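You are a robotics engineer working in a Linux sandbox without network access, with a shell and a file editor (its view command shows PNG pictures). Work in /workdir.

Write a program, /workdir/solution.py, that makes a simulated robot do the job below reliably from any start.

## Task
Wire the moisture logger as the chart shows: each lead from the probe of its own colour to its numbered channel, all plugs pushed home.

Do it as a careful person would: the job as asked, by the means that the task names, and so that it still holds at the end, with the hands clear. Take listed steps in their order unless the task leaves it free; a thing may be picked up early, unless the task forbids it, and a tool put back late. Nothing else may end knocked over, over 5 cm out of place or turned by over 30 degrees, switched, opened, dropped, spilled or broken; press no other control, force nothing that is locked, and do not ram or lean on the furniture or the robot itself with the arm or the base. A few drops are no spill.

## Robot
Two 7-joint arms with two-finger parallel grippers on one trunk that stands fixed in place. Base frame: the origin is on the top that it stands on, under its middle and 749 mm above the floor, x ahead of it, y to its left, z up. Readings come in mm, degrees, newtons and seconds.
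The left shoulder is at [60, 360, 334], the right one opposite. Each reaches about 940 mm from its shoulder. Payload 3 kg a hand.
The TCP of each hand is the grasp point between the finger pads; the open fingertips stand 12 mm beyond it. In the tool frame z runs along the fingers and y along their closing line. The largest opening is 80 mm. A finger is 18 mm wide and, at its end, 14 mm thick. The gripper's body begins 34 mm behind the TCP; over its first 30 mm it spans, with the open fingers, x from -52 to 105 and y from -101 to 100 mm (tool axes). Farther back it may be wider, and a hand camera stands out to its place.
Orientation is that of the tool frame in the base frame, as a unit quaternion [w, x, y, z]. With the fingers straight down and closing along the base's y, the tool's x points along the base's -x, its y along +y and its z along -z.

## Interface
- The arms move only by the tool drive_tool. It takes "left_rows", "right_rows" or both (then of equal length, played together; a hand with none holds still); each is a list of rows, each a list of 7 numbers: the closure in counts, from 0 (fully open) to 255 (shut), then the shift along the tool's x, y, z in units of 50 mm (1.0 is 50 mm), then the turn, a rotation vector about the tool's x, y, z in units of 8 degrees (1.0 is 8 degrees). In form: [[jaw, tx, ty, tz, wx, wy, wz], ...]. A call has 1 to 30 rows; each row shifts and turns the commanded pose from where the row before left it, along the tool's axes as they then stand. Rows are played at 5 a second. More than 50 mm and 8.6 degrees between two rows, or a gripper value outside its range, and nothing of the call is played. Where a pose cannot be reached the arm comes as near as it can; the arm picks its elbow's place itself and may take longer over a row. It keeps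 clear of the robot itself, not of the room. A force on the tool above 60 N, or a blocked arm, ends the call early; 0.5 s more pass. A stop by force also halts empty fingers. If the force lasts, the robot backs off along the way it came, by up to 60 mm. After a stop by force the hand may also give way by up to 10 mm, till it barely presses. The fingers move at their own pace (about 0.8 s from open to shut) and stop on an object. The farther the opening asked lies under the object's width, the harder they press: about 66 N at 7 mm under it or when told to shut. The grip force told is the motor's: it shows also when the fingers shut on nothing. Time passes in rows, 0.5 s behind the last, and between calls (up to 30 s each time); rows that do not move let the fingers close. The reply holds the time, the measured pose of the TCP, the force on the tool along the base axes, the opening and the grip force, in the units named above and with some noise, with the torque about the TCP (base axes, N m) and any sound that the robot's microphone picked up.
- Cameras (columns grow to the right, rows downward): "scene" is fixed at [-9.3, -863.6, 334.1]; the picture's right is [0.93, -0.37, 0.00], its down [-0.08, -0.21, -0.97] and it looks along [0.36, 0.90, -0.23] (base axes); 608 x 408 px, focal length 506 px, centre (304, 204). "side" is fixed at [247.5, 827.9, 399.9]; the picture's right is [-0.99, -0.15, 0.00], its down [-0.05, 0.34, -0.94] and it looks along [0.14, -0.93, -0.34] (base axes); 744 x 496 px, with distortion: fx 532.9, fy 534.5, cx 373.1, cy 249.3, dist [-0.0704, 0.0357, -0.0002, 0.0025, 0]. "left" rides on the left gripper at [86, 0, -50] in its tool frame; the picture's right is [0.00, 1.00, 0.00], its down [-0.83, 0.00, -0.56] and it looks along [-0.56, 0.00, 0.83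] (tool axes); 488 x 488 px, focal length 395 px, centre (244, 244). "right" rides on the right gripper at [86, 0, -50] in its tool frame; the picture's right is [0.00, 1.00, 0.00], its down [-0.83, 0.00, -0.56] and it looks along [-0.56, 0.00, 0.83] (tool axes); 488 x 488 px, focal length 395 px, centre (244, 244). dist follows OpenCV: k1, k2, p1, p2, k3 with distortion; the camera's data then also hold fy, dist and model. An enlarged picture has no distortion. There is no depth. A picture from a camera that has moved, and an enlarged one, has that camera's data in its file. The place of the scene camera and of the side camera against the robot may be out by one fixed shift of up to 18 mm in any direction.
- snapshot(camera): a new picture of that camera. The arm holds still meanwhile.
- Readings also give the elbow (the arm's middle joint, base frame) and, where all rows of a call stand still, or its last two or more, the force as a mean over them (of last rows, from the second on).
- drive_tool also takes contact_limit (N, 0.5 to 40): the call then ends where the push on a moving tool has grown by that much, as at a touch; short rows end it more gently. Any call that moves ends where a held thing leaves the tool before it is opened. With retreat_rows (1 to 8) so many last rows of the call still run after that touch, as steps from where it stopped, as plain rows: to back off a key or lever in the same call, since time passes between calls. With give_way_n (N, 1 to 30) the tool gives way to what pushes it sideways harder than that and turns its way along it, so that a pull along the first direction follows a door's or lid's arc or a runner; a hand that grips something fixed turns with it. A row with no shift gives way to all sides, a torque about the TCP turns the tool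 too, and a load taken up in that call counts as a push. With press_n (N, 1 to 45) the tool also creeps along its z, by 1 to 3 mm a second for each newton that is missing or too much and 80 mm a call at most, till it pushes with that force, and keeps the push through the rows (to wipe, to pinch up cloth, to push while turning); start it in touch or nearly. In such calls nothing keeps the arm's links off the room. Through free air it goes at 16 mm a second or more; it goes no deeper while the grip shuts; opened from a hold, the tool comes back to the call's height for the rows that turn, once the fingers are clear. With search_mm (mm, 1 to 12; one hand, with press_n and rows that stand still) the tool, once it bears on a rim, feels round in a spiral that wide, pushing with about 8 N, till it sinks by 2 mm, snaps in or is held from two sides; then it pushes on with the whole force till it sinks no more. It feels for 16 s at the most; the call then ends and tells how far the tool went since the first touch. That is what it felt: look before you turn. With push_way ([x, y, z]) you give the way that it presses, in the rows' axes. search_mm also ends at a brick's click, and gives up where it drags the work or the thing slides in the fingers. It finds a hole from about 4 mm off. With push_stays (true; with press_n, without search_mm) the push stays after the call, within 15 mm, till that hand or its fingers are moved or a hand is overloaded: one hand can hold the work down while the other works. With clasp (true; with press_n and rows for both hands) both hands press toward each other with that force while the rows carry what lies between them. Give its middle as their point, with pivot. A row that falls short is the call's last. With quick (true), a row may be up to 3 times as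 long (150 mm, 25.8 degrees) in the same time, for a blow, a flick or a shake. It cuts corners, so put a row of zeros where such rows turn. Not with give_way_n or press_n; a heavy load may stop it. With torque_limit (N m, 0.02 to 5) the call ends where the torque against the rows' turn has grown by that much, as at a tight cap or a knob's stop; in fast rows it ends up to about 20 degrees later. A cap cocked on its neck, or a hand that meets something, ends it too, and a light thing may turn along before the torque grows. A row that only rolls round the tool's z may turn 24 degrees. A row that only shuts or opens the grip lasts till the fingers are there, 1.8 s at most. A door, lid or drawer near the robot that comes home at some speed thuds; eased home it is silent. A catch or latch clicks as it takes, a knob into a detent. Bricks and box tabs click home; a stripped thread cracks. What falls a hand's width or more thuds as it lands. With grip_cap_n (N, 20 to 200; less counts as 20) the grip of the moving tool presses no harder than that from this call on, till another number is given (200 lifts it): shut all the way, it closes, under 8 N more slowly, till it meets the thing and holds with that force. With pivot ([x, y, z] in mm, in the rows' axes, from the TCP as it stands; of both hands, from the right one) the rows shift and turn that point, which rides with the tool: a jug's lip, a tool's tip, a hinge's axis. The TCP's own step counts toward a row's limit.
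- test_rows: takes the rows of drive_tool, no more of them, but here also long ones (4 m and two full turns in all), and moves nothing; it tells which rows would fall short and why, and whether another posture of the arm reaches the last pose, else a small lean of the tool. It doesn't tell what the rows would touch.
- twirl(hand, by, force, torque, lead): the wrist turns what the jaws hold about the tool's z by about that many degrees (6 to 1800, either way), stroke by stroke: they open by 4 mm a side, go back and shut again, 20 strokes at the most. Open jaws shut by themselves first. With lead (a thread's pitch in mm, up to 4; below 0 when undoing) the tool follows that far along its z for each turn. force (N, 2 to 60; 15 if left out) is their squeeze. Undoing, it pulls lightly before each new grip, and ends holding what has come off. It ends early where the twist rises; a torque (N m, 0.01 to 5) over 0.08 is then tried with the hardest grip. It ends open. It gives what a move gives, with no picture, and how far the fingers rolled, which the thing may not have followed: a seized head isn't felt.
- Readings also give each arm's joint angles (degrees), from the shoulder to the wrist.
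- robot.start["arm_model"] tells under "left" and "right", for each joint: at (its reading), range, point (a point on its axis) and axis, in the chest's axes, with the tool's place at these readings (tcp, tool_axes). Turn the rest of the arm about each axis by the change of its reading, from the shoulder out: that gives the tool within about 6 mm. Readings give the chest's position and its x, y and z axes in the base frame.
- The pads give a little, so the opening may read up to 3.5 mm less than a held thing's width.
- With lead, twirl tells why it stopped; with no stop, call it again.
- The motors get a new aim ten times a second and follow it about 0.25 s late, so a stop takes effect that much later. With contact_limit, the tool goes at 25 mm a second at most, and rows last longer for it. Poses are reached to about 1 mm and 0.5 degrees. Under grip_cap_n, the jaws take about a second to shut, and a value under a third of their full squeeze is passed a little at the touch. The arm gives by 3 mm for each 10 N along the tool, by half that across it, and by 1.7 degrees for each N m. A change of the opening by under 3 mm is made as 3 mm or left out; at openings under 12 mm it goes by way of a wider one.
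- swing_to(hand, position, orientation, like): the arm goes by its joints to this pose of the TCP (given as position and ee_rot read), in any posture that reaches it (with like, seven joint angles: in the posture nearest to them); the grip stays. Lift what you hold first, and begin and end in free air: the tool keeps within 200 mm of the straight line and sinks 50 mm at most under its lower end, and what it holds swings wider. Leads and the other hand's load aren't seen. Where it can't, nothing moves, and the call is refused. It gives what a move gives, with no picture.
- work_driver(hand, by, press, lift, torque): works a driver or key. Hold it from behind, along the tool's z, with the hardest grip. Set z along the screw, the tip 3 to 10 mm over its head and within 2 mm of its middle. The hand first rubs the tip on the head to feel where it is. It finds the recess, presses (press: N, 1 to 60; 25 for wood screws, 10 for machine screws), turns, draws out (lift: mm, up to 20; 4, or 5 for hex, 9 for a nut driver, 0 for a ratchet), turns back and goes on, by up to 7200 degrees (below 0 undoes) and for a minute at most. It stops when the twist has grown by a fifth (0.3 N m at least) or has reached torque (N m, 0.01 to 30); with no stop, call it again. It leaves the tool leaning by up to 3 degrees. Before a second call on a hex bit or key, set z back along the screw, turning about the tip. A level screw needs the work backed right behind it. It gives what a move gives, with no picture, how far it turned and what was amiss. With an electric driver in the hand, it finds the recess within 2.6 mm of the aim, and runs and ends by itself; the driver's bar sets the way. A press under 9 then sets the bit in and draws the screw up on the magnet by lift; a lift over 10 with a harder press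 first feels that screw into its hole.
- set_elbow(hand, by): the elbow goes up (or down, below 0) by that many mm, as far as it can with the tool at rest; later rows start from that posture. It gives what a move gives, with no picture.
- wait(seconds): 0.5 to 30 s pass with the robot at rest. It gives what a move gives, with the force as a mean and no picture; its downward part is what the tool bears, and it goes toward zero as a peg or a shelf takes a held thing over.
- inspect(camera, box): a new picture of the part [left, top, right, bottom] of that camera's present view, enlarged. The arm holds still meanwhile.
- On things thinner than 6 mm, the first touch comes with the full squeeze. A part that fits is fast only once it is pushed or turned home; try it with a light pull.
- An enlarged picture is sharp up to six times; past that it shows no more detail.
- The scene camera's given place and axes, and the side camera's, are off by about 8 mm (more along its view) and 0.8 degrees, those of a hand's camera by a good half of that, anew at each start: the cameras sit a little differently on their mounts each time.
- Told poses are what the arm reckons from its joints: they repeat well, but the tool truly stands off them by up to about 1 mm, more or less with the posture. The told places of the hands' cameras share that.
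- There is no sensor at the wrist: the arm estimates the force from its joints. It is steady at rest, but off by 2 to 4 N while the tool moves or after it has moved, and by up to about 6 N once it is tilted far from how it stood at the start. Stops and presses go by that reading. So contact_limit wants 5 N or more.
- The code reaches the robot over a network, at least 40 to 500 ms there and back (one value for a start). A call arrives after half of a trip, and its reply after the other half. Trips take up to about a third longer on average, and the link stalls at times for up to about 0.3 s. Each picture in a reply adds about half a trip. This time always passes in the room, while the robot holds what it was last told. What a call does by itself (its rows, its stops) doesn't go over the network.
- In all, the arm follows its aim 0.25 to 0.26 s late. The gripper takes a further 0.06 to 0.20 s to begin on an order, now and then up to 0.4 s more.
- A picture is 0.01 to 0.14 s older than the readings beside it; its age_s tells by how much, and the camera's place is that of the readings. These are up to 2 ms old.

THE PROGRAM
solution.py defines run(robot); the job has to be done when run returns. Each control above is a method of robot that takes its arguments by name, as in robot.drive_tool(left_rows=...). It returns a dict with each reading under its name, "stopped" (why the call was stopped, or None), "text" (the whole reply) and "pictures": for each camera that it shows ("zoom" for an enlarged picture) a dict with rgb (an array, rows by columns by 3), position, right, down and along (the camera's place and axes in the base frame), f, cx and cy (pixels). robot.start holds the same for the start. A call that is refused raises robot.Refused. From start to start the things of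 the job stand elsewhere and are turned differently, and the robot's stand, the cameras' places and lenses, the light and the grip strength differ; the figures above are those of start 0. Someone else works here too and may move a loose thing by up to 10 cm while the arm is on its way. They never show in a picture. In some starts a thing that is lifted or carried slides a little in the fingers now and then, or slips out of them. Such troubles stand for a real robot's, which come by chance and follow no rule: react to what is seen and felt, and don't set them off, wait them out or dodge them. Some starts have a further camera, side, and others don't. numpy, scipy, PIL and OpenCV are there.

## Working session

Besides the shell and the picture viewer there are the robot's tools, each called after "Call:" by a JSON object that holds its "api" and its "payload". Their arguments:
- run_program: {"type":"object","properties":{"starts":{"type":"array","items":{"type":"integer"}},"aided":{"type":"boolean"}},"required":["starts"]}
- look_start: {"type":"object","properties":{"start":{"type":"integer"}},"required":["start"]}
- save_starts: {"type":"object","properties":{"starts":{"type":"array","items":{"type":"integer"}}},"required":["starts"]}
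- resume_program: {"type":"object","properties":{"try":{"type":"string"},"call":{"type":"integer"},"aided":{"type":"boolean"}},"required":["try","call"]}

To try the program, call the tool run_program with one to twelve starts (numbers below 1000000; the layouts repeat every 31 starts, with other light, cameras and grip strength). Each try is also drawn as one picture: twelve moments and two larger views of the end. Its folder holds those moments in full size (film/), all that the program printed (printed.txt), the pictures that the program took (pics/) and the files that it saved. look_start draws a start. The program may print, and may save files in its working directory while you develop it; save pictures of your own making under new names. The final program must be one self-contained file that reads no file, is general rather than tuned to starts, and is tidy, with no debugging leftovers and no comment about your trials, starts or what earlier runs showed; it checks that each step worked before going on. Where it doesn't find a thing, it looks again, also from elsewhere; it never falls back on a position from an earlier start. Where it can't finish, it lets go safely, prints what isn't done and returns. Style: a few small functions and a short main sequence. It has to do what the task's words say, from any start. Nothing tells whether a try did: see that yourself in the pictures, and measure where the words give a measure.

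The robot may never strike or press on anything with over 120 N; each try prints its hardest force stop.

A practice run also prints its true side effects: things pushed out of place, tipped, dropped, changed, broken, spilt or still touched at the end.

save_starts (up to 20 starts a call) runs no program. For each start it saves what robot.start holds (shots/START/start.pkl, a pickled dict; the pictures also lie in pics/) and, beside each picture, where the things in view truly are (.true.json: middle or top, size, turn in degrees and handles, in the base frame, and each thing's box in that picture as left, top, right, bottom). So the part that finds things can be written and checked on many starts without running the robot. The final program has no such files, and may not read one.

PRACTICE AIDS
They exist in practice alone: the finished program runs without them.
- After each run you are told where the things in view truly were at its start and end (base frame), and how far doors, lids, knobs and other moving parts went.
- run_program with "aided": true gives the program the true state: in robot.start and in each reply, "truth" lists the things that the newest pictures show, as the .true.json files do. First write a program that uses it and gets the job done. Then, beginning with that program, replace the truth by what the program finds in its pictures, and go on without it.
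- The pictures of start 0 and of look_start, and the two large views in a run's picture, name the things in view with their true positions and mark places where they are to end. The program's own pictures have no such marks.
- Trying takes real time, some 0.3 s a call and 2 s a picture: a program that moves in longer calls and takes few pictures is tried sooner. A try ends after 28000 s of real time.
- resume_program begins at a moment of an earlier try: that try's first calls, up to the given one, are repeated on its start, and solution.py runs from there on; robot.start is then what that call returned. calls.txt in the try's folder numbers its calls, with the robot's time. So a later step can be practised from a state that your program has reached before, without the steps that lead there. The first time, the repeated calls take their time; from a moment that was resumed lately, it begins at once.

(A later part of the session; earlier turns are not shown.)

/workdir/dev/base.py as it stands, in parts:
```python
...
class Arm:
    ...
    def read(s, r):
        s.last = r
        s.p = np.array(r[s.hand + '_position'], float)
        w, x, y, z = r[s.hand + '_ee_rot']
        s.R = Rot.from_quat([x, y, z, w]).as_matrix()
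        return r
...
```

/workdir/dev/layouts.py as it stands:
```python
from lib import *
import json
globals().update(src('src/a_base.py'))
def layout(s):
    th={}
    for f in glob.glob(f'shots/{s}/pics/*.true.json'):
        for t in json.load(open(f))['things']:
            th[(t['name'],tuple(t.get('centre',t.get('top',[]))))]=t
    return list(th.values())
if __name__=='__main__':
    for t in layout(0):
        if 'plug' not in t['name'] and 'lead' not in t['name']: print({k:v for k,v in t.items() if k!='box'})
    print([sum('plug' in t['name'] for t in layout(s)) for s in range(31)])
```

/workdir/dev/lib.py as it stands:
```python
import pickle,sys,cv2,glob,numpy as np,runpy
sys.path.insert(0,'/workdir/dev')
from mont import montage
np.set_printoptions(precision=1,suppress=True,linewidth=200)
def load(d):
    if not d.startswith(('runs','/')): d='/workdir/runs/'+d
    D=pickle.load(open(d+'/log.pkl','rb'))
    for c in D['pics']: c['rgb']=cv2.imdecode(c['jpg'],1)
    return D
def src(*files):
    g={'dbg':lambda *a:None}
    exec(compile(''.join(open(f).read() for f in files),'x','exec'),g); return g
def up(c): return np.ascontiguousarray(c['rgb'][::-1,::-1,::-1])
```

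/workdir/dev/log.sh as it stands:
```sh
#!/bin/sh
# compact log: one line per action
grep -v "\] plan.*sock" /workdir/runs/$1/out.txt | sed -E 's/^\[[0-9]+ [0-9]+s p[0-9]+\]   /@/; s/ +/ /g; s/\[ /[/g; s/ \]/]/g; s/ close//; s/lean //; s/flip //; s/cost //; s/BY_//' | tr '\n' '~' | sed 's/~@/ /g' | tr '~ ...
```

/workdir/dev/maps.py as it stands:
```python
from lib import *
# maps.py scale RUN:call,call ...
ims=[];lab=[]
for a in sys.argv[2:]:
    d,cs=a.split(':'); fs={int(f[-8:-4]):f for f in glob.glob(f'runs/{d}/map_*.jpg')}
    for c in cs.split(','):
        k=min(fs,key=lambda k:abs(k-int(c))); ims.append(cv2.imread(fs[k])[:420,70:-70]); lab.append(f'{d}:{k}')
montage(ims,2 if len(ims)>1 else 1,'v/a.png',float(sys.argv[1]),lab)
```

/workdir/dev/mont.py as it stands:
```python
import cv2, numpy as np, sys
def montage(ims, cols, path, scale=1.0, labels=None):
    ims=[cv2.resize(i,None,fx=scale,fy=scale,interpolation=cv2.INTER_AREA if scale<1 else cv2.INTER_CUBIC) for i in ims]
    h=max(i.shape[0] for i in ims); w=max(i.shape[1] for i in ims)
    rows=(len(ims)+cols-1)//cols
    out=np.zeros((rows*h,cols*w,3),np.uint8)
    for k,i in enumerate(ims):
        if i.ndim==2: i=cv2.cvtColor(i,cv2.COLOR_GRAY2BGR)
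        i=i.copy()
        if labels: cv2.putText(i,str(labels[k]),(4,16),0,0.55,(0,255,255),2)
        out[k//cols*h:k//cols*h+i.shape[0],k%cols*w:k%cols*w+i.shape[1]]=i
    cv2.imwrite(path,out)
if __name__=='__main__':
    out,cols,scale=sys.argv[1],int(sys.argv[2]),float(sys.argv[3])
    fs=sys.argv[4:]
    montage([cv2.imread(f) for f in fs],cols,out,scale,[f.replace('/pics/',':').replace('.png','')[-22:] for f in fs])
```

```bash
cd /workdir && sh dev/log.sh 011_start5 | cut -c1-220; grep REFUSED runs/011_start5/trace.txt | cut -c1-300 | head -8
```

```text
[33 48s p6] left 5 [-0.8 -4.1 7.1 0. 0.4 -0.1] [479. -37.8 -1.1] -3.5
[67 101s p13] right 10 [1.4 -0.3 -8. -0.1 -0.2 0.] [479.3 -37.9 -1.1] -3.4
[75 112s p15] chart 0.07523646153194907 0.4159697474321078
[75 112s p15] [('red', 401), ('yellow', 310), ('green', 220), ('blue', -220), ('white', -310), ('black', -400), ('red', 72), ('yellow', -24), ('green', -72), ('blue', 120), ('white', 24), ('black', -120)]
[92 146s p19] 0 7 red (-28,182,95) ENDS right 18 0 2.5 -> (-130,220) sock 401 took [-0.7 0.8 -0.5] 32.8 laid True [0.7 -1.1 0.2] 32.8
[120 211s p25] 0 10 green (-57,-219,-93) ENDS left 0 180 2.4 -> (-190,-80) sock -72 took [-0.5 0.3 1.4] 32.8 laid True [0.5 0.7 -0.2] 32.8
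[148 278s p31] 0 9 green (-26,280,92) ENDS right 18 0 2.6 -> (-150,320) sock 220 took [-0.1 -0.4 0.2] 32.8 laid True [0.2 0.7 0.2] 32.8
[175 338s p37] 0 12 green (-146,318,109) FIRM right 16 0 0.2 -> (-20,220) sock 220 took [-0.2 0.6 -0.3] 12.7 pushed [-20.9 -0.2 2.1] False 12.7 laid True [-0.1 0.2 2.1] 12.7
[209 424s p45] 0 12 red (-18,-281,-80) ENDS left 34 180 4.0 -> (-176,-320) sock 72 NOT READY
[212 430s p45] 0 12 red (-18,-281,-80) ENDS left 18 0 4.0 -> (-176,-320) sock 72 NOT READY
[214 436s p45] 0 12 red (-18,-281,-80) ENDS left 18 180 4.0 -> (-175,-324) sock 72 NOT READY
[231 470s p49] 0 12 blue (-157,258,49) FIRM right 16 0 0.2 -> (-20,120) sock 120 took [-0.5 0.6 -0.1] 12.4 pushed [0.7 0.5 0.2] True 12.4
[261 541s p56] 1 11 green (-124,287,124) FIRM right 16 0 0.7 -> (-20,220) sock 220 took [0.3 0. -0.2] 12.4 pushed [-1.1 0.8 0.4] True 12.4
[291 602s p63] 2 10 white (-122,-318,-55) FIRM left 16 0 0.8 -> (-26,-310) sock -310 took [0.2 -0.2 0.] 12.6 pushed [1. -0.4 0.2] True 12.6
[320 661s p70] 3 7 black (-156,385,72) FIRM right 16 0 0.5 -> (-20,-120) sock -120 took [-0.2 -0.2 -0.2] 12.4 pushed [1.3 -0.2 0.2] True 12.4
[349 750s p77] 4 8 red (-127,221,96) FIRM left 16 180 1.7 -> (-20,401) sock 401 took [0.8 0.3 6.1] 12.2 pushed [0.2 -0.1 -0.1] True 12.2
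[386 828s p84] 5 5 green (-230,-144,-116) FIRM left 16 0 0.2 -> (-20,-72) sock -72 took [-0. -0.6 0.] 12.6 pushed [2.3 -0.2 1.3] True 12.6
[415 892s p91] 6 4 red (-100,-32,-72) ENDS left 18 180 2.5 -> (-230,60) sock 72 took [0.1 0.1 0.6] 0.0
[440 934s p96] 6 5 yellow (-252,346,127) FIRM right 16 0 0.5 -> (-26,310) sock 310 took [0.3 -0.1 -0.3] 12.6 pushed [-2. 0.5 0.3] True 12.6
[469 1001s p103] 7 5 blue (-208,-219,-127) FIRM left 16 0 0.3 -> (-20,-220) sock -220 took [0.6 -0.4 -0.3] 12.6 pushed [-1.1 0.2 0.6] True 12.6
[499 1069s p110] 8 3 white (-168,133,86) FIRM right 16 0 0.7 -> (-20,24) sock 24 took [-0.3 -0.2 -0.2] 12.7 laid True [-1.5 -1.3 1.3] 12.7
[528 1132s p116] 8 4 red (-90,-31,-88) ENDS left 0 0 3.8 -> (-210,60) sock 72 took [0. -0.1 1.3] 32.9 laid True [-0.2 1. 0.1] 32.9
[556 1197s p122] 8 4 red (-211,59,-58) FIRM right 16 180 0.2 -> (-20,72) sock 72 took [0.7 -0.3 -0.3] 12.6 pushed [0.3 0.5 0.4] True 12.6
[587 1265s p129] 9 3 white (-179,130,88) ENDS right 0 0 2.4 -> (-210,80) sock 24 took [0.5 -0.4 1.1] 32.8 laid True [-0. 0.2 -0.1] 32.8
[615 1324s p135] 9 3 white (-212,83,52) FIRM right 16 0 0.2 -> (-20,24) sock 24 took [0.3 0.1 -0.1] 12.7 pushed [0.3 0.4 0.4] True 12.7
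[645 1386s p142] 10 2 black (-272,-160,-66) SIDES left 0 0 2.0 -> (-230,-60) sock -400 took [-0.4 -0. 0.1] 12.7 laid True [0.4 0.1 0.5] 12.8
[672 1448s p148] 10 2 black (-246,-77,-50) FIRM right 16 180 0.9 -> (-20,-400) sock -400 NOT READY
[675 1453s p148] 10 2 black (-246,-77,-50) FIRM right 0 180 0.9 -> (-20,-400) sock -400 NOT READY
[677 1455s p148] 10 2 black (-246,-77,-50) FIRM right 0 0 1.0 -> (-20,-400) sock -400 NOT READY
[693 1480s p152] 10 2 black (-246,-78,-49) SIDES left 0 0 2.0 -> (-220,-40) sock -400 took [-0.3 -0.1 0.1] 12.8 laid True [0.8 0. 0.1] 12.8
[718 1529s p158] 10 1 black (-237,-59,-43) SIDES left 0 0 2.0 -> (-210,-20) sock -400 took [-0.8 -0.2 -0.2] 13.0 laid True [0.3 0.5 1.5] 13.0
[745 1586s p164] 10 2 black (-229,-42,-43) FIRM right 0 180 0.6 -> (-20,-400) sock -400 NOT READY
[748 1592s p164] 10 2 black (-229,-42,-43) FIRM right 16 180 0.7 -> (-20,-400) sock -400 NOT READY
[750 1594s p164] 10 2 black (-229,-42,-43) FIRM right -16 0 0.8 -> (-20,-400) sock -400 took [-0.3 0. -0.3] 12.7 pushed [3.4 -0.2 0.1] True 12.7
[779 1668s p171] 11 1 yellow (-322,-58,-109) ENDS left 0 180 2.3 -> (-310,0) sock -24 took [0.4 -0.3 1.2] 32.8 laid False [-12.5 -57.1 2.9] 0.0
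[805 1712s p177] 11 1 yellow (-324,-49,-114) ENDS left 0 0 3.8 -> (-280,-20) sock -24 took [-0.2 -0.3 1.2] 32.8 laid True [0.2 0.1 0.3] 32.8
[832 1768s p183] 11 1 yellow (-281,-22,-74) FIRM right 16 180 0.5 -> (-20,-24) sock -24 took [0.2 -0.3 -0.3] 12.4 pushed [0.7 0.3 0.2] True 12.4
[853 1825s p186] check 120.0 True [0.2 0. -0.2] False
[861 1841s p186] check 221.0 True [-0. 0.2 0.5] False
[869 1856s p186] check -120.0 True [0.2 0.3 -0.5] False
[877 1873s p186] check 311.0 True [-0.4 -0. -0.4] False
[885 1894s p186] check 73.0 True [0.3 0. 0.7] False
[893 1912s p186] check 24.0 True [0.6 -0.3 -0.2] False
[901 1928s p186] check -400.0 True [0.1 -0.2 -0.2] False
[909 1946s p186] check -24.0 True [0.3 0.1 0.6] False
[918 1969s p186] check -310.0 True [0.5 0. 0.7] False
[926 1991s p186] check 401.0 True [0.6 0. -0.4] False
[934 2011s p186] check -72.0 True [-0. 0.1 0.2] False
[942 2026s p186] check -220.0 True [-1.1 0.2 -0.6] False
[960 2057s p189] END [(red,[-8,400,48]),(yel,[-8,311,48]),(gre,[-7,221,47]),(blu,[-7,121,48]),(red,[-8,73,48]),(whi,[-7,25,47]),(yel,[-7,-24,48]),(gre,[-7,-72,48]),(blu,[-6,-220,48]),(whi,[-6,-310,48])]
real 1874 s, cpu 51 s
78 swing_to wire/survey/look/approach/swing REFUSED it found no way there; nothing moved
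106 swing_to wire/survey/look/approach/swing REFUSED it found no way there; nothing moved
134 swing_to wire/survey/look/approach/swing REFUSED it found no way there; nothing moved
217 swing_to wire/survey/look/approach/swing REFUSED it found no way there; nothing moved
289 swing_to wire/handle_one_plug/look/approach/swing REFUSED it found no way there; nothing moved
307 swing_to wire/survey/look/approach/swing REFUSED it found no way there; nothing moved
318 swing_to wire/handle_one_plug/look/approach/swing REFUSED it found no way there; nothing moved
370 swing_to wire/survey/look/approach/swing REFUSED it found no way there; nothing moved
```

View /workdir/runs/011_start5/film.png

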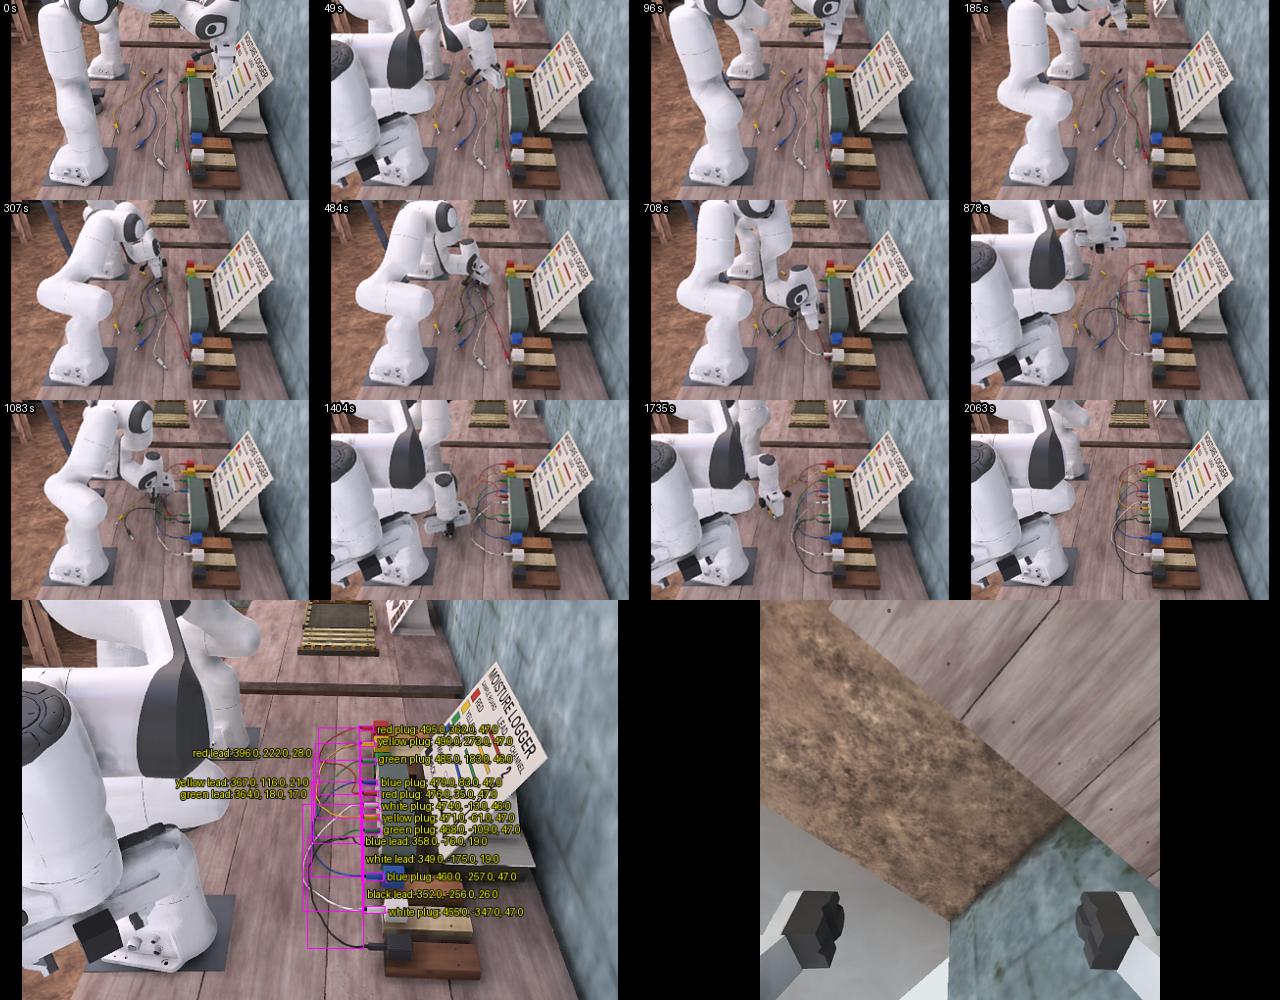

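```bash
cd /workdir && for r in 011_start5 011_start3; do python3 - <<EOF
import re
L=open('runs/$r/trace.txt').read().split('\n')
last={}
from collections import Counter
C=Counter()
for i,l in enumerate(L):
    m=re.match(r'(\d+) ([\d.]+) (\w+) (left|right) (\S+) posit=(\S+) .*joint=(\S+)',l)
    if m: last[m[4]]=(m[5].split('/')[-2:],[round(x/10)*10 for x in eval(m[6])],[round(x/5)*5 for x in eval(m[7])])
    if 'REFUSED' in l:
        nxt=re.match(r'(\d+) ([\d.]+) (\w+) (left|right)',L[i+1])
        h=nxt[4] if nxt else '?'
        o='left' if h=='right' else 'right'
        C[(l.split()[2].replace('wire/',''),l.split('REFUSED')[1][:30],h,str(last.get(h)),str(last.get(o,[0,0,0])[2]))]+=1
for k,v in C.items(): print(v,*k)
EOF
echo; done; grep "swing_to" runs/011_start5/trace.txt | grep survey | grep -v REF | sed -E 's/ft_fo.*grip_=[0-9.]+//' | cut -c1-260 | sed -n 1,16p
```

```text
1 survey/look/approach/swing  it found no way there; nothin left (['park', 'swing'], [140, 700, 410], [-75, -30, 0, 135, -5, 85, -30]) [-80, -30, 0, 135, -5, 85, -25]
1 survey/look/approach/swing  it found no way there; nothin right (['<genexpr>', 'drive'], [360, 190, 340], [70, 10, -5, 110, -20, 55, 70]) [-75, -30, 0, 135, -5, 85, -25]
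1 survey/look/approach/swing  it found no way there; nothin left (['<genexpr>', 'drive'], [290, -110, 340], [75, -5, -10, 125, 0, 60, 105]) [-80, -30, 0, 135, -5, 85, -25]
1 survey/look/approach/swing  it found no way there; nothin left (['approach', 'swing'], [370, -200, 340], [70, 10, -5, 105, -20, 55, -110]) [-80, -30, 0, 135, -5, 85, -25]
4 handle_one_plug/look/approach/swing  it found no way there; nothin left (['park', 'swing'], [140, 700, 410], [-75, -30, 0, 135, -5, 85, -25]) [-80, -30, 0, 135, -5, 85, -25]
1 survey/look/approach/swing  it found no way there; nothin left (['<genexpr>', 'drive'], [360, -200, 340], [80, 15, -15, 105, -10, 60, 65]) [-80, -30, 0, 135, -5, 85, -25]
2 handle_one_plug/look/approach/swing  it found no way there; nothin right (['park', 'swing'], [100, -710, 410], [-80, -30, 0, 135, -5, 85, -25]) [-75, -30, 0, 135, -5, 85, -25]
1 survey/look/approach/swing  it found no way there; nothin left (['<genexpr>', 'drive'], [480, 360, 210], [35, 10, -45, 130, -165, -30, -20]) [-80, -30, 0, 135, -5, 85, -25]
1 handle_one_plug/look/approach/swing  it found no way there; nothin left (['set_fingers', 'drive'], [290, 300, 350], [35, -50, 0, 160, -25, 90, -50]) [-80, -30, 0, 135, -5, 85, -25]
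1 survey/look/approach/swing  it found no way there; nothin left (['<genexpr>', 'drive'], [460, -110, 340], [115, 20, -70, 110, 10, 60, 40]) [-80, -30, 0, 135, -5, 85, -25]
1 survey/look/approach/swing  it found no way there; nothin left (['<genexpr>', 'drive'], [380, -60, 340], [40, -5, 20, 125, -20, 55, -100]) [-80, -30, 0, 135, -5, 85, -25]
1 survey/look/approach/swing  it found no way there; nothin left (['<genexpr>', 'drive'], [400, -180, 340], [110, 20, -50, 105, 0, 55, 55]) [-80, -30, 0, 135, -5, 85, -25]
1 survey/look/approach/swing  it found no way there; nothin right (['<genexpr>', 'drive'], [320, 100, 340], [35, -10, 25, 135, 15, 45, -35]) [-75, -30, 0, 135, -5, 85, -25]
1 survey/look/approach/swing  it found no way there; nothin left (['<genexpr>', 'drive'], [270, 40, 340], [70, -30, -15, 145, -10, 65, 105]) [-80, -30, 0, 135, -5, 85, -25]
1 survey/look/approach/swing  it found no way there; nothin right (['<genexpr>', 'drive'], [270, 50, 340], [70, -15, -10, 135, 0, 60, -65]) [-75, -30, 0, 135, -5, 85, -25]
1 survey/look/approach/swing  it found no way there; nothin right (['<genexpr>', 'drive'], [460, -10, 340], [55, -10, -15, 130, -20, 50, 55]) [-75, -30, 0, 135, -5, 85, -25]
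1 survey/look/approach/swing  it found no way there; nothin left (['<genexpr>', 'drive'], [250, -80, 340], [70, -10, -5, 130, 0, 60, 30]) [-80, -30, 0, 135, -5, 85, -25]
1 survey/look/approach/swing  it found no way there; nothin right (['approach', 'swing'], [230, -100, 340], [30, -50, 20, 155, 15, 70, 95]) [-75, -30, 0, 135, -5, 85, -30]
1 handle_one_plug/look/approach/swing  it found no way there; nothin left (['park', 'swing'], [140, 700, 410], [-75, -30, 0, 135, -5, 85, -30]) [-80, -30, 0, 135, -5, 85, -25]
1 survey/look/approach/swing  it found no way there; nothin left (['<genexpr>', 'drive'], [260, -60, 340], [65, -15, 0, 135, 0, 60, 35]) [-80, -30, 0, 135, -5, 85, -25]
2 handle_one_plug/look/approach/swing  it found no way there; nothin left (['set_fingers', 'drive'], [280, 300, 350], [35, -50, 0, 160, -25, 90, -50]) [-80, -30, 0, 135, -5, 85, -25]
1 survey/look/approach/swing  it found no way there; nothin left (['<genexpr>', 'drive'], [270, -50, 340], [70, -15, -5, 135, 0, 60, 40]) [-80, -30, 0, 135, -5, 85, -25]
1 survey/look/approach/swing  it found no way there; nothin left (['<genexpr>', 'drive'], [150, -70, 340], [75, -20, 5, 135, 0, 60, -125]) [-80, -30, 0, 135, -5, 85, -25]
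1 survey/look/approach/swing  it found no way there; nothin left (['<genexpr>', 'drive'], [200, -40, 340], [80, -20, -10, 140, -5, 60, -75]) [-80, -30, 0, 135, -5, 85, -25]

16 survey/look/approach/swing  it found no way there; nothin left (['park', 'swing'], [100, 710, 410], [-80, -30, 0, 135, -5, 85, -25]) [-75, -30, 0, 135, -5, 85, -25]
2 handle_one_plug/look/approach/swing  it found no way there; nothin right (['park', 'swing'], [140, -700, 410], [-75, -30, 0, 135, -5, 85, -25]) [-80, -30, 0, 135, -5, 85, -25]
45 handle_one_plug/look/approach/swing  it found no way there; nothin left (['park', 'swing'], [100, 710, 410], [-80, -30, 0, 135, -5, 85, -25]) [-75, -30, 0, 135, -5, 85, -25]
4 handle_one_plug/look/approach/swing  it found no way there; nothin left (['set_fingers', 'drive'], [260, 200, 350], [30, -40, 20, 150, -10, 95, -40]) [-75, -30, 0, 135, -5, 85, -25]
2 handle_one_plug/get_ready/approach/swing  it found no way there; nothin left (['set_fingers', 'drive'], [100, 710, 410], [-80, -30, 0, 135, -5, 85, -25]) [-75, -30, 0, 135, -5, 85, -25]

77 118.2 swing_to right wire/survey/look/approach/park/swing posit=[100.2,-708.1,414.1]  joint=[-81.5,-32.1,0.6,136.3,-4.3,84.6,-27.0]
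81 125.1 swing_to left wire/survey/look/approach/swing posit=[264.3,-27.3,348.0]  joint=[33.4,-0.1,35.4,114.7,-13.4,96.8,-22.3]
84 128.8 swing_to left wire/survey/look/approach/swing posit=[350.6,285.9,348.5]  joint=[34.8,-37.3,-1.4,151.9,-29.9,84.8,-51.8]
109 188.4 swing_to right wire/survey/look/approach/swing posit=[264.4,-24.1,349.1]  joint=[29.4,-8.9,34.1,122.9,-8.5,95.7,-23.4]
112 192.1 swing_to right wire/survey/look/approach/swing posit=[359.5,-348.6,348.9]  joint=[19.2,-39.3,2.0,153.8,-29.8,81.8,-57.1]
137 257.2 swing_to left wire/survey/look/approach/swing posit=[264.6,-26.8,348.7]  joint=[76.0,-0.5,-7.2,115.0,-13.6,96.5,-22.3]
140 261.2 swing_to left wire/survey/look/approach/swing posit=[350.6,285.8,348.7]  joint=[34.7,-37.1,-1.5,151.7,-29.7,84.9,-51.9]
162 318.9 swing_to right wire/survey/look/approach/swing posit=[277.7,188.1,346.4]  joint=[65.5,18.0,5.4,89.9,-6.5,89.5,-14.8]
165 323.2 swing_to right wire/survey/look/approach/swing posit=[264.7,-23.5,348.7]  joint=[28.8,-9.0,34.7,123.1,-8.5,95.3,-23.4]
168 326.8 swing_to right wire/survey/look/approach/swing posit=[359.4,-348.9,348.8]  joint=[19.3,-39.3,1.8,153.7,-29.8,82.0,-57.4]
195 399.3 swing_to right wire/survey/look/approach/swing posit=[277.5,188.5,346.7]  joint=[66.9,18.1,3.8,89.8,-6.0,89.5,-14.8]
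198 403.6 swing_to right wire/survey/look/approach/swing posit=[264.8,-24.1,348.9]  joint=[28.1,-9.1,35.3,123.0,-8.5,95.5,-23.5]
201 407.4 swing_to right wire/survey/look/approach/swing posit=[359.7,-348.9,348.8]  joint=[19.2,-39.4,1.9,153.7,-29.8,81.8,-57.5]
220 446.9 swing_to left wire/survey/look/approach/swing posit=[264.4,-26.3,348.3]  joint=[71.2,-0.3,-2.4,115.0,-13.6,96.7,-22.3]
223 450.8 swing_to left wire/survey/look/approach/swing posit=[350.3,285.8,348.9]  joint=[34.7,-37.1,-1.3,151.7,-29.8,85.0,-52.0]
248 518.6 swing_to right wire/survey/look/approach/swing posit=[277.4,187.9,346.7]  joint=[67.9,17.8,2.6,90.2,-5.8,89.2,-15.2]
```

```bash
cd /workdir && python3 - <<EOF
import pickle,pprint
s=pickle.load(open('shots/0/start.pkl','rb'))
pprint.pprint(s['arm_model'],width=200,compact=True)
EOF
grep test_rows runs/011_start5/trace.txt | grep -v "every row" | cut -c1-700 | head -8
```

```text
{'left': {'at': [6.86, -15.88, 5.64, 139.88, 1.83, 55.94, 11.24],
          'axis': [[0.0, 0.0, -1.0], [0.1195, 0.9928, 0.0], [0.2717, -0.0327, -0.9618], [0.2127, 0.9767, 0.0269], [-0.8126, 0.1616, 0.56], [0.1953, 0.9807, 0.0005], [-0.0002, -0.0005, 1.0]],
          'point': [[60.0, 360.0, 0.0], [60.0, 360.0, 0.0], [-25.9, 370.3, 304.0], [51.6, 352.9, 326.4], [408.4, 279.2, 179.7], [408.4, 279.2, 179.7], [494.7, 262.1, 72.7]],
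          'range': [[-164.0, 164.0], [-99.0, 99.0], [-164.0, 164.0], [6.0, 174.0], [-164.0, 164.0], [-33.0, 179.0], [-209.0, 119.0]],
          'slides': [False, False, False, False, False, False, False],
          'tcp': [494.7, 262.1, -27.3],
          'tool_axes': [[-1.0, 0.0004, -0.0002], [0.0004, 1.0, 0.0005], [0.0002, 0.0005, -1.0]]},
 'right': {'at': [16.48, 16.19, 4.04, 104.7, -1.32, 59.17, 21.05],
           'axis': [[0.0, 0.0, 1.0], [-0.2836, 0.9589, 0.0], [0.2674, 0.0791, 0.9603], [-0.3478, 0.9374, 0.0196], [0.8013, 0.3081, -0.5128], [-0.3589, 0.9334, -0.0002], [-0.0003, -0.0003, -1.0]],
           'point': [[60.0, -360.0, 0.0], [60.0, -360.0, 0.0], [144.5, -335.0, 303.5], [218.6, -307.0, 280.5], [566.5, -175.3, 154.4], [566.5, -175.3, 154.4], [648.6, -143.8, 47.4]],
           'range': [[-164.0, 164.0], [-99.0, 99.0], [-164.0, 164.0], [6.0, 174.0], [-164.0, 164.0], [-33.0, 179.0], [-209.0, 119.0]],
           'slides': [False, False, False, False, False, False, False],
           'tcp': [648.6, -143.8, -52.6],
           'tool_axes': [[-1.0, 0.0003, 0.0003], [0.0003, 1.0, -0.0003], [-0.0003, -0.0003, -1.0]]}}
212 430.2 test_rows left wire/handle_one_plug/get_ready/can_move  left hand would fall short: row 4, 5, 6, 7 (row 4: the arm would meet the other arm; short by 27.0 mm and 0.0 degrees; no clear posture reaches the last pose from here; it does with the tool turned by [-12.0, 1.0, -8.0] degrees ab
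214 435.7 test_rows left wire/handle_one_plug/get_ready/can_move  left hand would fall short: row 5, 6, 7 (row 5: the arm would meet the other arm; short by 51.0 mm and 0.0 degrees; no clear posture reaches the last pose from here; it does with the tool turned by [-14.0, 1.0, -5.0] degrees about
216 441.6 test_rows left wire/handle_one_plug/get_ready/can_move  left hand would fall short: row 5, 6, 7 (row 5: the arm would meet the other arm; short by 53.0 mm and 32.0 degrees; another posture of the arm reaches the last pose)
675 1453.4 test_rows right wire/handle_one_plug/get_ready/can_move  right hand would fall short: row 5, 6, 7 (row 5: joint 4 at its end (1 is at the shoulder); short by 242.0 mm and 34.0 degrees; another posture of the arm reaches the last pose)
677 1455.4 test_rows right wire/handle_one_plug/get_ready/can_move  right hand would fall short: row 5 (row 5: joint 4 at its end (1 is at the shoulder); short by 224.0 mm and 31.0 degrees; another posture of the arm reaches the last pose)
679 1461.0 test_rows right wire/handle_one_plug/get_ready/can_move  right hand would fall short: row 5 (row 5: joint 4 at its end (1 is at the shoulder); short by 224.0 mm and 31.0 degrees; another posture of the arm reaches the last pose)
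748 1591.5 test_rows right wire/handle_one_plug/get_ready/can_move  right hand would fall short: row 5 (row 5: joint 4 at its end (1 is at the shoulder); short by 164.0 mm and 19.0 degrees; another posture of the arm reaches the last pose)
750 1593.5 test_rows right wire/handle_one_plug/get_ready/can_move  right hand would fall short: row 5, 6 (row 5: the arm would meet the robot's body; short by 227.0 mm and 26.0 degrees; another posture of the arm reaches the last pose)
```

```bash
cd /workdir && sh dev/log.sh 011_start3 | cut -c1-200 | sed -n 4,42p; python3 dev/maps.py 0.7 011_start3:86,540,800,1200
```

```text
[75 96s p15] [('red', 400), ('yellow', 310), ('green', 220), ('blue', -221), ('white', -310), ('black', -400), ('red', 72), ('yellow', -24), ('green', -72), ('blue', 120), ('white', 24), ('black', -12
[91 120s p19] 0 12 white (-116,214,97) FIRM left 16 180 1.7 -> (-20,24) sock 24 took [-0.5 0. 0.3] 13.1 pushed [1.3 -0.8 -0.3] True 13.1
[122 186s p26] 1 11 white (-25,-309,-90) ENDS right 18 0 3.5 -> (-140,-360) sock -310 took [-0.3 -0.1 -0.4] 33.0 laid True [-0.4 0.8 0.] 33.1
[151 248s p32] 1 7 green (-52,212,73) ENDS right 18 180 2.5 -> (-130,220) sock 220 took [-0.7 0.2 -0.6] 33.0 laid True [1. 0. 0.5] 33.0
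[180 309s p38] 1 7 green (-126,239,64) FIRM right 16 0 0.5 -> (-20,220) sock 220 took [0.3 0.3 0.5] 13.3 pushed [0.8 -0.3 -0.2] True 13.1
[212 379s p45] 2 6 red (-62,349,75) ENDS right 0 180 2.3 -> (-130,400) sock 400 took [0.6 0.6 1.7] 33.1 laid True [-0.6 -0.1 0.2] 33.1
[240 436s p51] 2 7 red (-130,400,74) FIRM right 16 0 0.2 -> (-20,400) sock 400 took [-0.2 0.6 0.5] 13.1 pushed [1. -1. -0.4] True 13.1
[271 502s p58] 3 6 red (-84,-23,-66) ENDS right 0 0 2.5 -> (-190,0) sock 72 took [0.3 0.8 3.1] 33.0 laid True [-0.1 -0.3 0.5] 33.0
[300 562s p64] 3 7 yellow (-214,159,91) FIRM right 0 0 0.6 -> (-20,310) sock 310 took [0.7 0.9 0.5] 13.1 pushed [6.9 -0.6 -0.5] True 13.1
[332 638s p71] 4 6 blue (-138,320,69) FIRM right 16 0 0.2 -> (-20,120) sock 120 took [-0. -0.1 0.5] 13.1 pushed [1. -0.5 -0.4] True 13.1
[363 707s p78] 5 6 black (-254,364,100) FIRM right 16 0 0.2 -> (-20,-120) sock -120 took [-0.4 -0.6 0.7] 13.1 pushed [1.9 -0.7 -0.3] True 13.1
[393 793s p85] 6 6 green (-119,-226,-93) FIRM left 16 0 1.0 -> (-26,-72) sock -72 took [0.2 0.4 0.2] 12.9 pushed [15.2 -1. 1.] True 12.9
[424 860s p92] 7 5 blue (-179,-220,-77) ENDS left 0 0 3.0 -> (-170,-60) sock -221 NOT READY
[426 866s p92] 7 5 blue (-179,-220,-77) ENDS left 0 180 3.0 -> (-170,-60) sock -221 took [-0.4 -0.2 1.6] 33.1 laid True [0.9 -0.4 0.1] 33.1
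[453 924s p98] 7 5 blue (-200,-81,-102) FIRM right 16 180 1.0 -> (-20,-221) sock -221 took [0.4 0.6 0.5] 13.3 pushed [-23. 0.5 3.1] False 13.3 laid True [0.1 -0.1 3.2] 13.3
[488 1012s p106] 7 3 red (-152,193,-150) ENDS right 18 180 2.9 -> (-190,220) sock 72 took [-0.2 -0.1 -0.2] 33.1 laid False [15.7 -5.8 1.9] 33.1
[516 1061s p112] 7 3 blue (-241,-118,-87) ENDS left 0 180 2.3 -> (-260,20) sock -221 took [0.2 1.4 0.9] 43.3
[541 1104s p117] 7 5 white (-184,-288,-76) FIRM right -16 0 2.5 -> (-13,-310) sock -310 took [-0.8 -0.3 0.3] 13.1 pushed [1. -0.2 -0.1] True 13.3
[572 1166s p124] 8 3 blue (-132,-165,-30) ENDS left 18 0 2.5 -> (-130,40) sock -221 took [0.1 -0.3 0.] 33.1 laid False [0.5 0.6 0.7] 33.1
[601 1225s p130] 8 4 blue (-134,40,10) FIRM right 16 0 0.7 -> (-20,-221) sock -221 took [-0.9 0. 0.6] 13.3 pushed [9.2 0.2 1.4] True 12.7
[633 1303s p137] 9 2 red (-184,206,-152) FIRM right 16 180 0.2 -> (-20,72) sock 72 took [0.2 0.3 0.3] 13.1 pushed [0.1 -0.5 -0.1] True 13.1
[663 1363s p144] 10 1 yellow (-239,-85,-140) FIRM left 16 0 0.2 -> (-20,-24) sock -24 took [0.4 0.1 0.3] 13.1 pushed [1.2 -1. 0.1] True 13.1
[693 1426s p151] 11 1 black (-326,-156,-135) CORD 60 left 0 0 3.7 -> (-210,25) sock -400 NOT READY
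[694 1426s p151] 11 1 black (-326,-156,-135) CORD 75 left 0 0 3.8 -> (-202,37) sock -400 took [0.2 0.3 0.4] 3.1 laid True [0.3 0.4 0.7] 3.1
[721 1486s p157] 11 1 black (-266,-11,-129) FIRM right 16 0 0.9 -> (-20,-400) sock -400 NOT READY
[724 1493s p157] 11 1 black (-266,-11,-129) FIRM right 16 0 1.2 -> (-26,-400) sock -400 NOT READY
[726 1494s p157] 11 1 black (-266,-11,-129) SIDES left 0 0 2.0 -> (-220,0) sock -400 took [0. -0.1 0.2] 13.0 laid True [0.1 0.4 1.4] 13.0
[754 1553s p163] 11 1 black (-226,3,-119) FIRM right 0 0 0.8 -> (-20,-400) sock -400 NOT READY
[757 1560s p163] 11 1 black (-226,3,-119) FIRM right 16 0 0.9 -> (-20,-400) sock -400 NOT READY
[759 1561s p163] 11 1 black (-226,3,-119) FIRM right 0 0 1.1 -> (-26,-400) sock -400 NOT READY
[775 1583s p167] 11 1 black (-226,3,-119) SIDES left 0 0 2.0 -> (-270,20) sock -400 took [-0. -0.5 0.6] 13.3 laid True [-0.2 0.7 1.] 13.3
[802 1634s p173] 11 1 black (-272,23,-125) SIDES left 0 0 2.0 -> (-230,0) sock -400 took [0.4 -0.5 0.5] 13.1 laid True [-0.7 0.2 0.5] 13.1
[829 1689s p179] 11 1 black (-234,3,-119) SIDES left 0 0 2.2 -> (-280,20) sock -400 took [-0.1 -0.2 0.3] 13.3 laid True [0.6 -0.2 1.4] 13.1
[856 1744s p185] 11 1 black (-282,21,-125) FIRM right 16 0 1.1 -> (-26,-400) sock -400 NOT READY
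[859 1751s p185] 11 1 black (-282,21,-125) FIRM right 0 0 1.2 -> (-26,-400) sock -400 NOT READY
[861 1752s p185] 11 1 black (-282,21,-125) SIDES left 0 0 2.0 -> (-240,0) sock -400 took [0.4 0.4 0.3] 13.1 laid True [-0.4 0.2 1.3] 13.1
[889 1812s p191] 11 1 black (-243,1,-121) SIDES left 0 0 2.0 -> (-290,20) sock -400 took [0.1 -0.1 0.4] 13.3 laid True [-0. 0.7 0.7] 13.3
[916 1867s p197] 11 1 black (-292,21,-127) SIDES left 0 0 2.0 -> (-250,0) sock -400 took [0.3 -0. 0.7] 13.3 laid True [-0.4 -0.1 0.3] 13.3
[943 1922s p203] 11 1 black (-253,1,-123) SIDES left 0 0 2.3 -> (-210,20) sock -400 took [-0.5 0.4 0.3] 13.3 laid True [0.3 -0.4 0.7] 13.3
```

View /workdir/v/a.png

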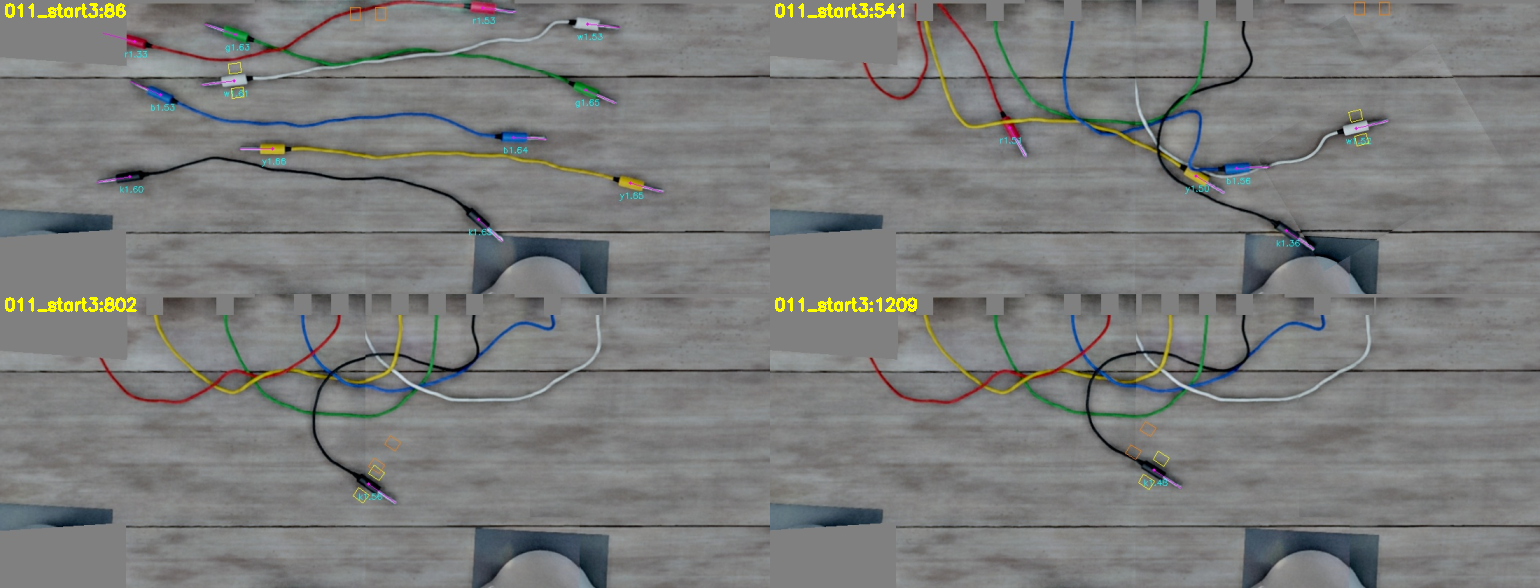

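```bash
cd /workdir && grep END runs/011_start3/out.txt; cat dev/lib.py; python3 dev/layouts.py | cut -c1-250 | head -20; grep "plug_in/push" runs/011_start3/trace.txt | sed -E 's/joint=\S+//; s/wire\S+//' | cut -c1-330 | head -14
```

```text
[118 180s p25] plan 1 11 white (-24,-308,-90) BY_ENDS  right lean 18 flip 0 cost 2.9 -> (-130,-340) sock -310
[122 186s p26]  close 1 11 white (-25,-309,-90) BY_ENDS  right lean 18 flip 0 cost 3.5 -> (-140,-360) sock -310
[146 235s p31] plan 1 7 green (-52,213,72) BY_ENDS  right lean 18 flip 180 cost 2.5 -> (-130,200) sock 220
[151 248s p32]  close 1 7 green (-52,212,73) BY_ENDS  right lean 18 flip 180 cost 2.5 -> (-130,220) sock 220
[207 363s p44] plan 2 6 red (-62,349,75) BY_ENDS  right lean 0 flip 180 cost 2.3 -> (-130,400) sock 400
[212 379s p45]  close 2 6 red (-62,349,75) BY_ENDS  right lean 0 flip 180 cost 2.3 -> (-130,400) sock 400
[266 490s p57] plan 3 7 red (-85,-23,-64) BY_ENDS  right lean 0 flip 0 cost 2.5 -> (-190,0) sock 72
[271 502s p58]  close 3 6 red (-84,-23,-66) BY_ENDS  right lean 0 flip 0 cost 2.5 -> (-190,0) sock 72
[420 854s p91] plan 7 5 blue (-179,-220,-77) BY_ENDS  left lean 0 flip 0 cost 3.0 -> (-170,-60) sock -221
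[424 860s p92]  close 7 5 blue (-179,-220,-77) BY_ENDS  left lean 0 flip 0 cost 3.0 -> (-170,-60) sock -221
[426 866s p92]  close 7 5 blue (-179,-220,-77) BY_ENDS  left lean 0 flip 180 cost 3.0 -> (-170,-60) sock -221
[483 999s p105] plan 7 3 red (-152,193,-150) BY_ENDS  right lean 18 flip 180 cost 3.0 -> (-190,220) sock 72
[488 1012s p106]  close 7 3 red (-152,193,-150) BY_ENDS  right lean 18 flip 180 cost 2.9 -> (-190,220) sock 72
[513 1059s p111] plan 7 3 blue (-241,-118,-87) BY_ENDS  left lean 0 flip 180 cost 2.3 -> (-260,20) sock -221
[516 1061s p112]  close 7 3 blue (-241,-118,-87) BY_ENDS  left lean 0 flip 180 cost 2.3 -> (-260,20) sock -221
[568 1158s p123] plan 8 3 blue (-131,-165,-29) BY_ENDS  left lean 0 flip 0 cost 2.5 -> (-140,20) sock -221
[572 1166s p124]  close 8 3 blue (-132,-165,-30) BY_ENDS  left lean 18 flip 0 cost 2.5 -> (-130,40) sock -221
[1453 2959s p316] plan 11 1 black (-293,20,-128) BY_ENDS  left lean 0 flip 0 cost 2.3 -> (-250,0) sock -400
[1457 2965s p317]  close 11 1 black (-293,20,-128) BY_ENDS  left lean 0 flip 0 cost 2.3 -> (-250,0) sock -400
[1534 3121s p334] plan 11 1 black (-265,40,-130) BY_ENDS  left lean 0 flip 0 cost 2.3 -> (-240,0) sock -400
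[1538 3126s p335]  close 11 1 black (-265,40,-130) BY_ENDS  left lean 0 flip 0 cost 2.3 -> (-240,0) sock -400
[1588 3229s p346] plan 11 1 black (-290,22,-127) BY_ENDS  left lean 0 flip 0 cost 2.3 -> (-250,0) sock -400
[1592 3234s p347]  close 11 1 black (-290,22,-127) BY_ENDS  left lean 0 flip 0 cost 2.3 -> (-250,0) sock -400
[1669 3391s p364] plan 11 1 black (-262,18,-121) BY_ENDS  left lean 0 flip 0 cost 2.3 -> (-220,40) sock -400
[1673 3397s p365]  close 11 1 black (-262,18,-121) BY_ENDS  left lean 0 flip 0 cost 2.3 -> (-220,40) sock -400
[1744 3527s p380] plan 11 1 black (-276,42,-133) BY_ENDS  left lean 0 flip 0 cost 2.3 -> (-260,0) sock -400
[1748 3533s p381]  close 11 1 black (-276,42,-133) BY_ENDS  left lean 0 flip 0 cost 2.3 -> (-260,0) sock -400
[1825 3690s p398] plan 11 1 black (-277,40,-134) BY_ENDS  left lean 0 flip 0 cost 2.3 -> (-250,0) sock -400
[1829 3696s p399]  close 11 1 black (-277,40,-134) BY_ENDS  left lean 0 flip 0 cost 2.3 -> (-250,0) sock -400
[1906 3853s p416] plan 11 1 black (-262,40,-125) BY_ENDS  left lean 0 flip 0 cost 2.3 -> (-240,0) sock -400
[1910 3859s p417]  close 11 1 black (-262,40,-125) BY_ENDS  left lean 0 flip 0 cost 2.3 -> (-240,0) sock -400
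[1960 3962s p428] plan 11 1 black (-290,23,-127) BY_ENDS  left lean 0 flip 0 cost 2.3 -> (-250,0) sock -400
[1964 3968s p429]  close 11 1 black (-290,23,-127) BY_ENDS  left lean 0 flip 0 cost 2.3 -> (-250,0) sock -400
[2045 4127s p446] END [(red,[-8,400,48]),(yel,[-10,310,48]),(gre,[-7,219,48]),(blu,[-7,119,48]),(red,[-7,71,48]),(whi,[-7,23,48]),(yel,[-7,-25,48]),(gre,[-7,-73,48]),(blu,[-7,-220,48]),(whi,[-7,-310,48])]
import pickle,sys,cv2,glob,numpy as np,runpy
sys.path.insert(0,'/workdir/dev')
from mont import montage
np.set_printoptions(precision=1,suppress=True,linewidth=200)
def load(d):
    if not d.startswith(('runs','/')): d='/workdir/runs/'+d
    D=pickle.load(open(d+'/log.pkl','rb'))
    for c in D['pics']: c['rgb']=cv2.imdecode(c['jpg'],1)
    return D
def src(*files):
    g={'dbg':lambda *a:None}
    exec(compile(''.join(open(f).read() for f in files),'x','exec'),g); return g
def up(c): return np.ascontiguousarray(c['rgb'][::-1,::-1,::-1])
[10, 10, 10, 10, 10, 10, 10, 10, 10, 10, 10, 10, 10, 10, 10, 10, 10, 10, 10, 10, 10, 10, 10, 10, 10, 10, 10, 10, 10, 10, 10]
103 156.9 drive_tool left  posit=[467.5,-90.5,53.9] ft_fo=[-0.7,-0.4,-0.9] grip_=13.1  the left tool went since the first touch: [10.4, 0.7, -0.1] heard: snap stopped in row 2 (left hand): it sank and bears again, or is held from two sides; the commanded pose is now the measured one
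192 339.5 drive_tool right  posit=[456.8,105.6,54.2] ft_fo=[-2.2,-0.5,0.3] grip_=13.1  the right tool went since the first touch: [10.3, 0.2, -0.1] heard: snap stopped in row 2 (right hand): it sank and bears again, or is held from two sides; the commanded pose is now the measured one
251 466.2 drive_tool right  posit=[447.5,285.1,54.0] ft_fo=[-0.1,-2.4,0.4] grip_=13.1  the right tool went since the first touch: [10.5, 0.2, 0.1] heard: snap stopped in row 2 (right hand): it sank and bears again, or is held from two sides; the commanded pose is now the measured one
312 598.2 drive_tool right  posit=[458.1,195.8,51.9] ft_fo=[-2.5,-4.6,1.8] grip_=13.1  the right tool went since the first touch: [16.5, 0.7, -0.5] heard: snap stopped in row 2 (right hand): it sank and bears again, or is held from two sides; the commanded pose is now the measured one
344 675.9 drive_tool right  posit=[462.2,5.7,54.0] ft_fo=[-0.3,-1.7,-0.3] grip_=13.1  the right tool went since the first touch: [10.6, 0.3, 0.1] heard: snap stopped in row 2 (right hand): it sank and bears again, or is held from two sides; the commanded pose is now the measured one
374 757.9 drive_tool right  posit=[475.7,-234.1,54.3] ft_fo=[-2.2,-2.2,0.8] grip_=13.1  the right tool went since the first touch: [10.5, 0.2, -0.2] heard: snap stopped in row 2 (right hand): it sank and bears again, or is held from two sides; the commanded pose is now the measured one
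405 829.2 drive_tool left  posit=[480.5,-186.1,55.1] ft_fo=[-1.5,1.2,-0.7] grip_=12.9  the left tool went since the first touch: [24.6, 0.7, 0.8] heard: snap stopped in row 2 (left hand): it sank and bears again, or is held from two sides; the commanded pose is now the measured one
465 958.3 drive_tool right  posit=[456.0,-334.8,57.5] ft_fo=[-0.1,-1.4,0.3] grip_=13.3  the right tool went since the first touch: [6.5, 0.9, 2.8] stopped in row 2 (right hand): it sank and bears again, or is held from two sides; the commanded pose is now the measured one
553 1136.4 drive_tool right  posit=[491.7,-423.6,54.1] ft_fo=[-2.3,-0.4,0.6] grip_=13.3  the right tool went since the first touch: [10.9, 0.3, 0.2] heard: snap stops so far: 1, the hardest at 60 N stopped in row 2 (right hand): it sank and bears again, or is held from two sides; the commanded pose is now the measured one
613 1265.6 drive_tool right  posit=[488.2,-333.4,55.9] ft_fo=[-2.1,-2.7,1.0] grip_=12.7  the right tool went since the first touch: [38.3, 1.9, 0.4] heard: snap stops so far: 1, the hardest at 60 N stopped in row 2 (right hand): it sank and bears again, or is held from two sides; the commanded pose is now the measured one
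645 1338.1 drive_tool right  posit=[463.8,-42.3,54.1] ft_fo=[-1.6,-2.4,0.1] grip_=13.1  the right tool went since the first touch: [11.6, 0.3, 0.2] heard: snap stops so far: 1, the hardest at 60 N stopped in row 2 (right hand): it sank and bears again, or is held from two sides; the commanded pose is now the measured one
674 1394.7 drive_tool left  posit=[470.0,-138.6,54.3] ft_fo=[-1.0,1.2,-1.6] grip_=13.1  the left tool went since the first touch: [10.7, 0.0, -0.2] heard: snap stops so far: 1, the hardest at 60 N stopped in row 2 (left hand): it sank and bears again, or is held from two sides; the commanded pose is now the measured one
```

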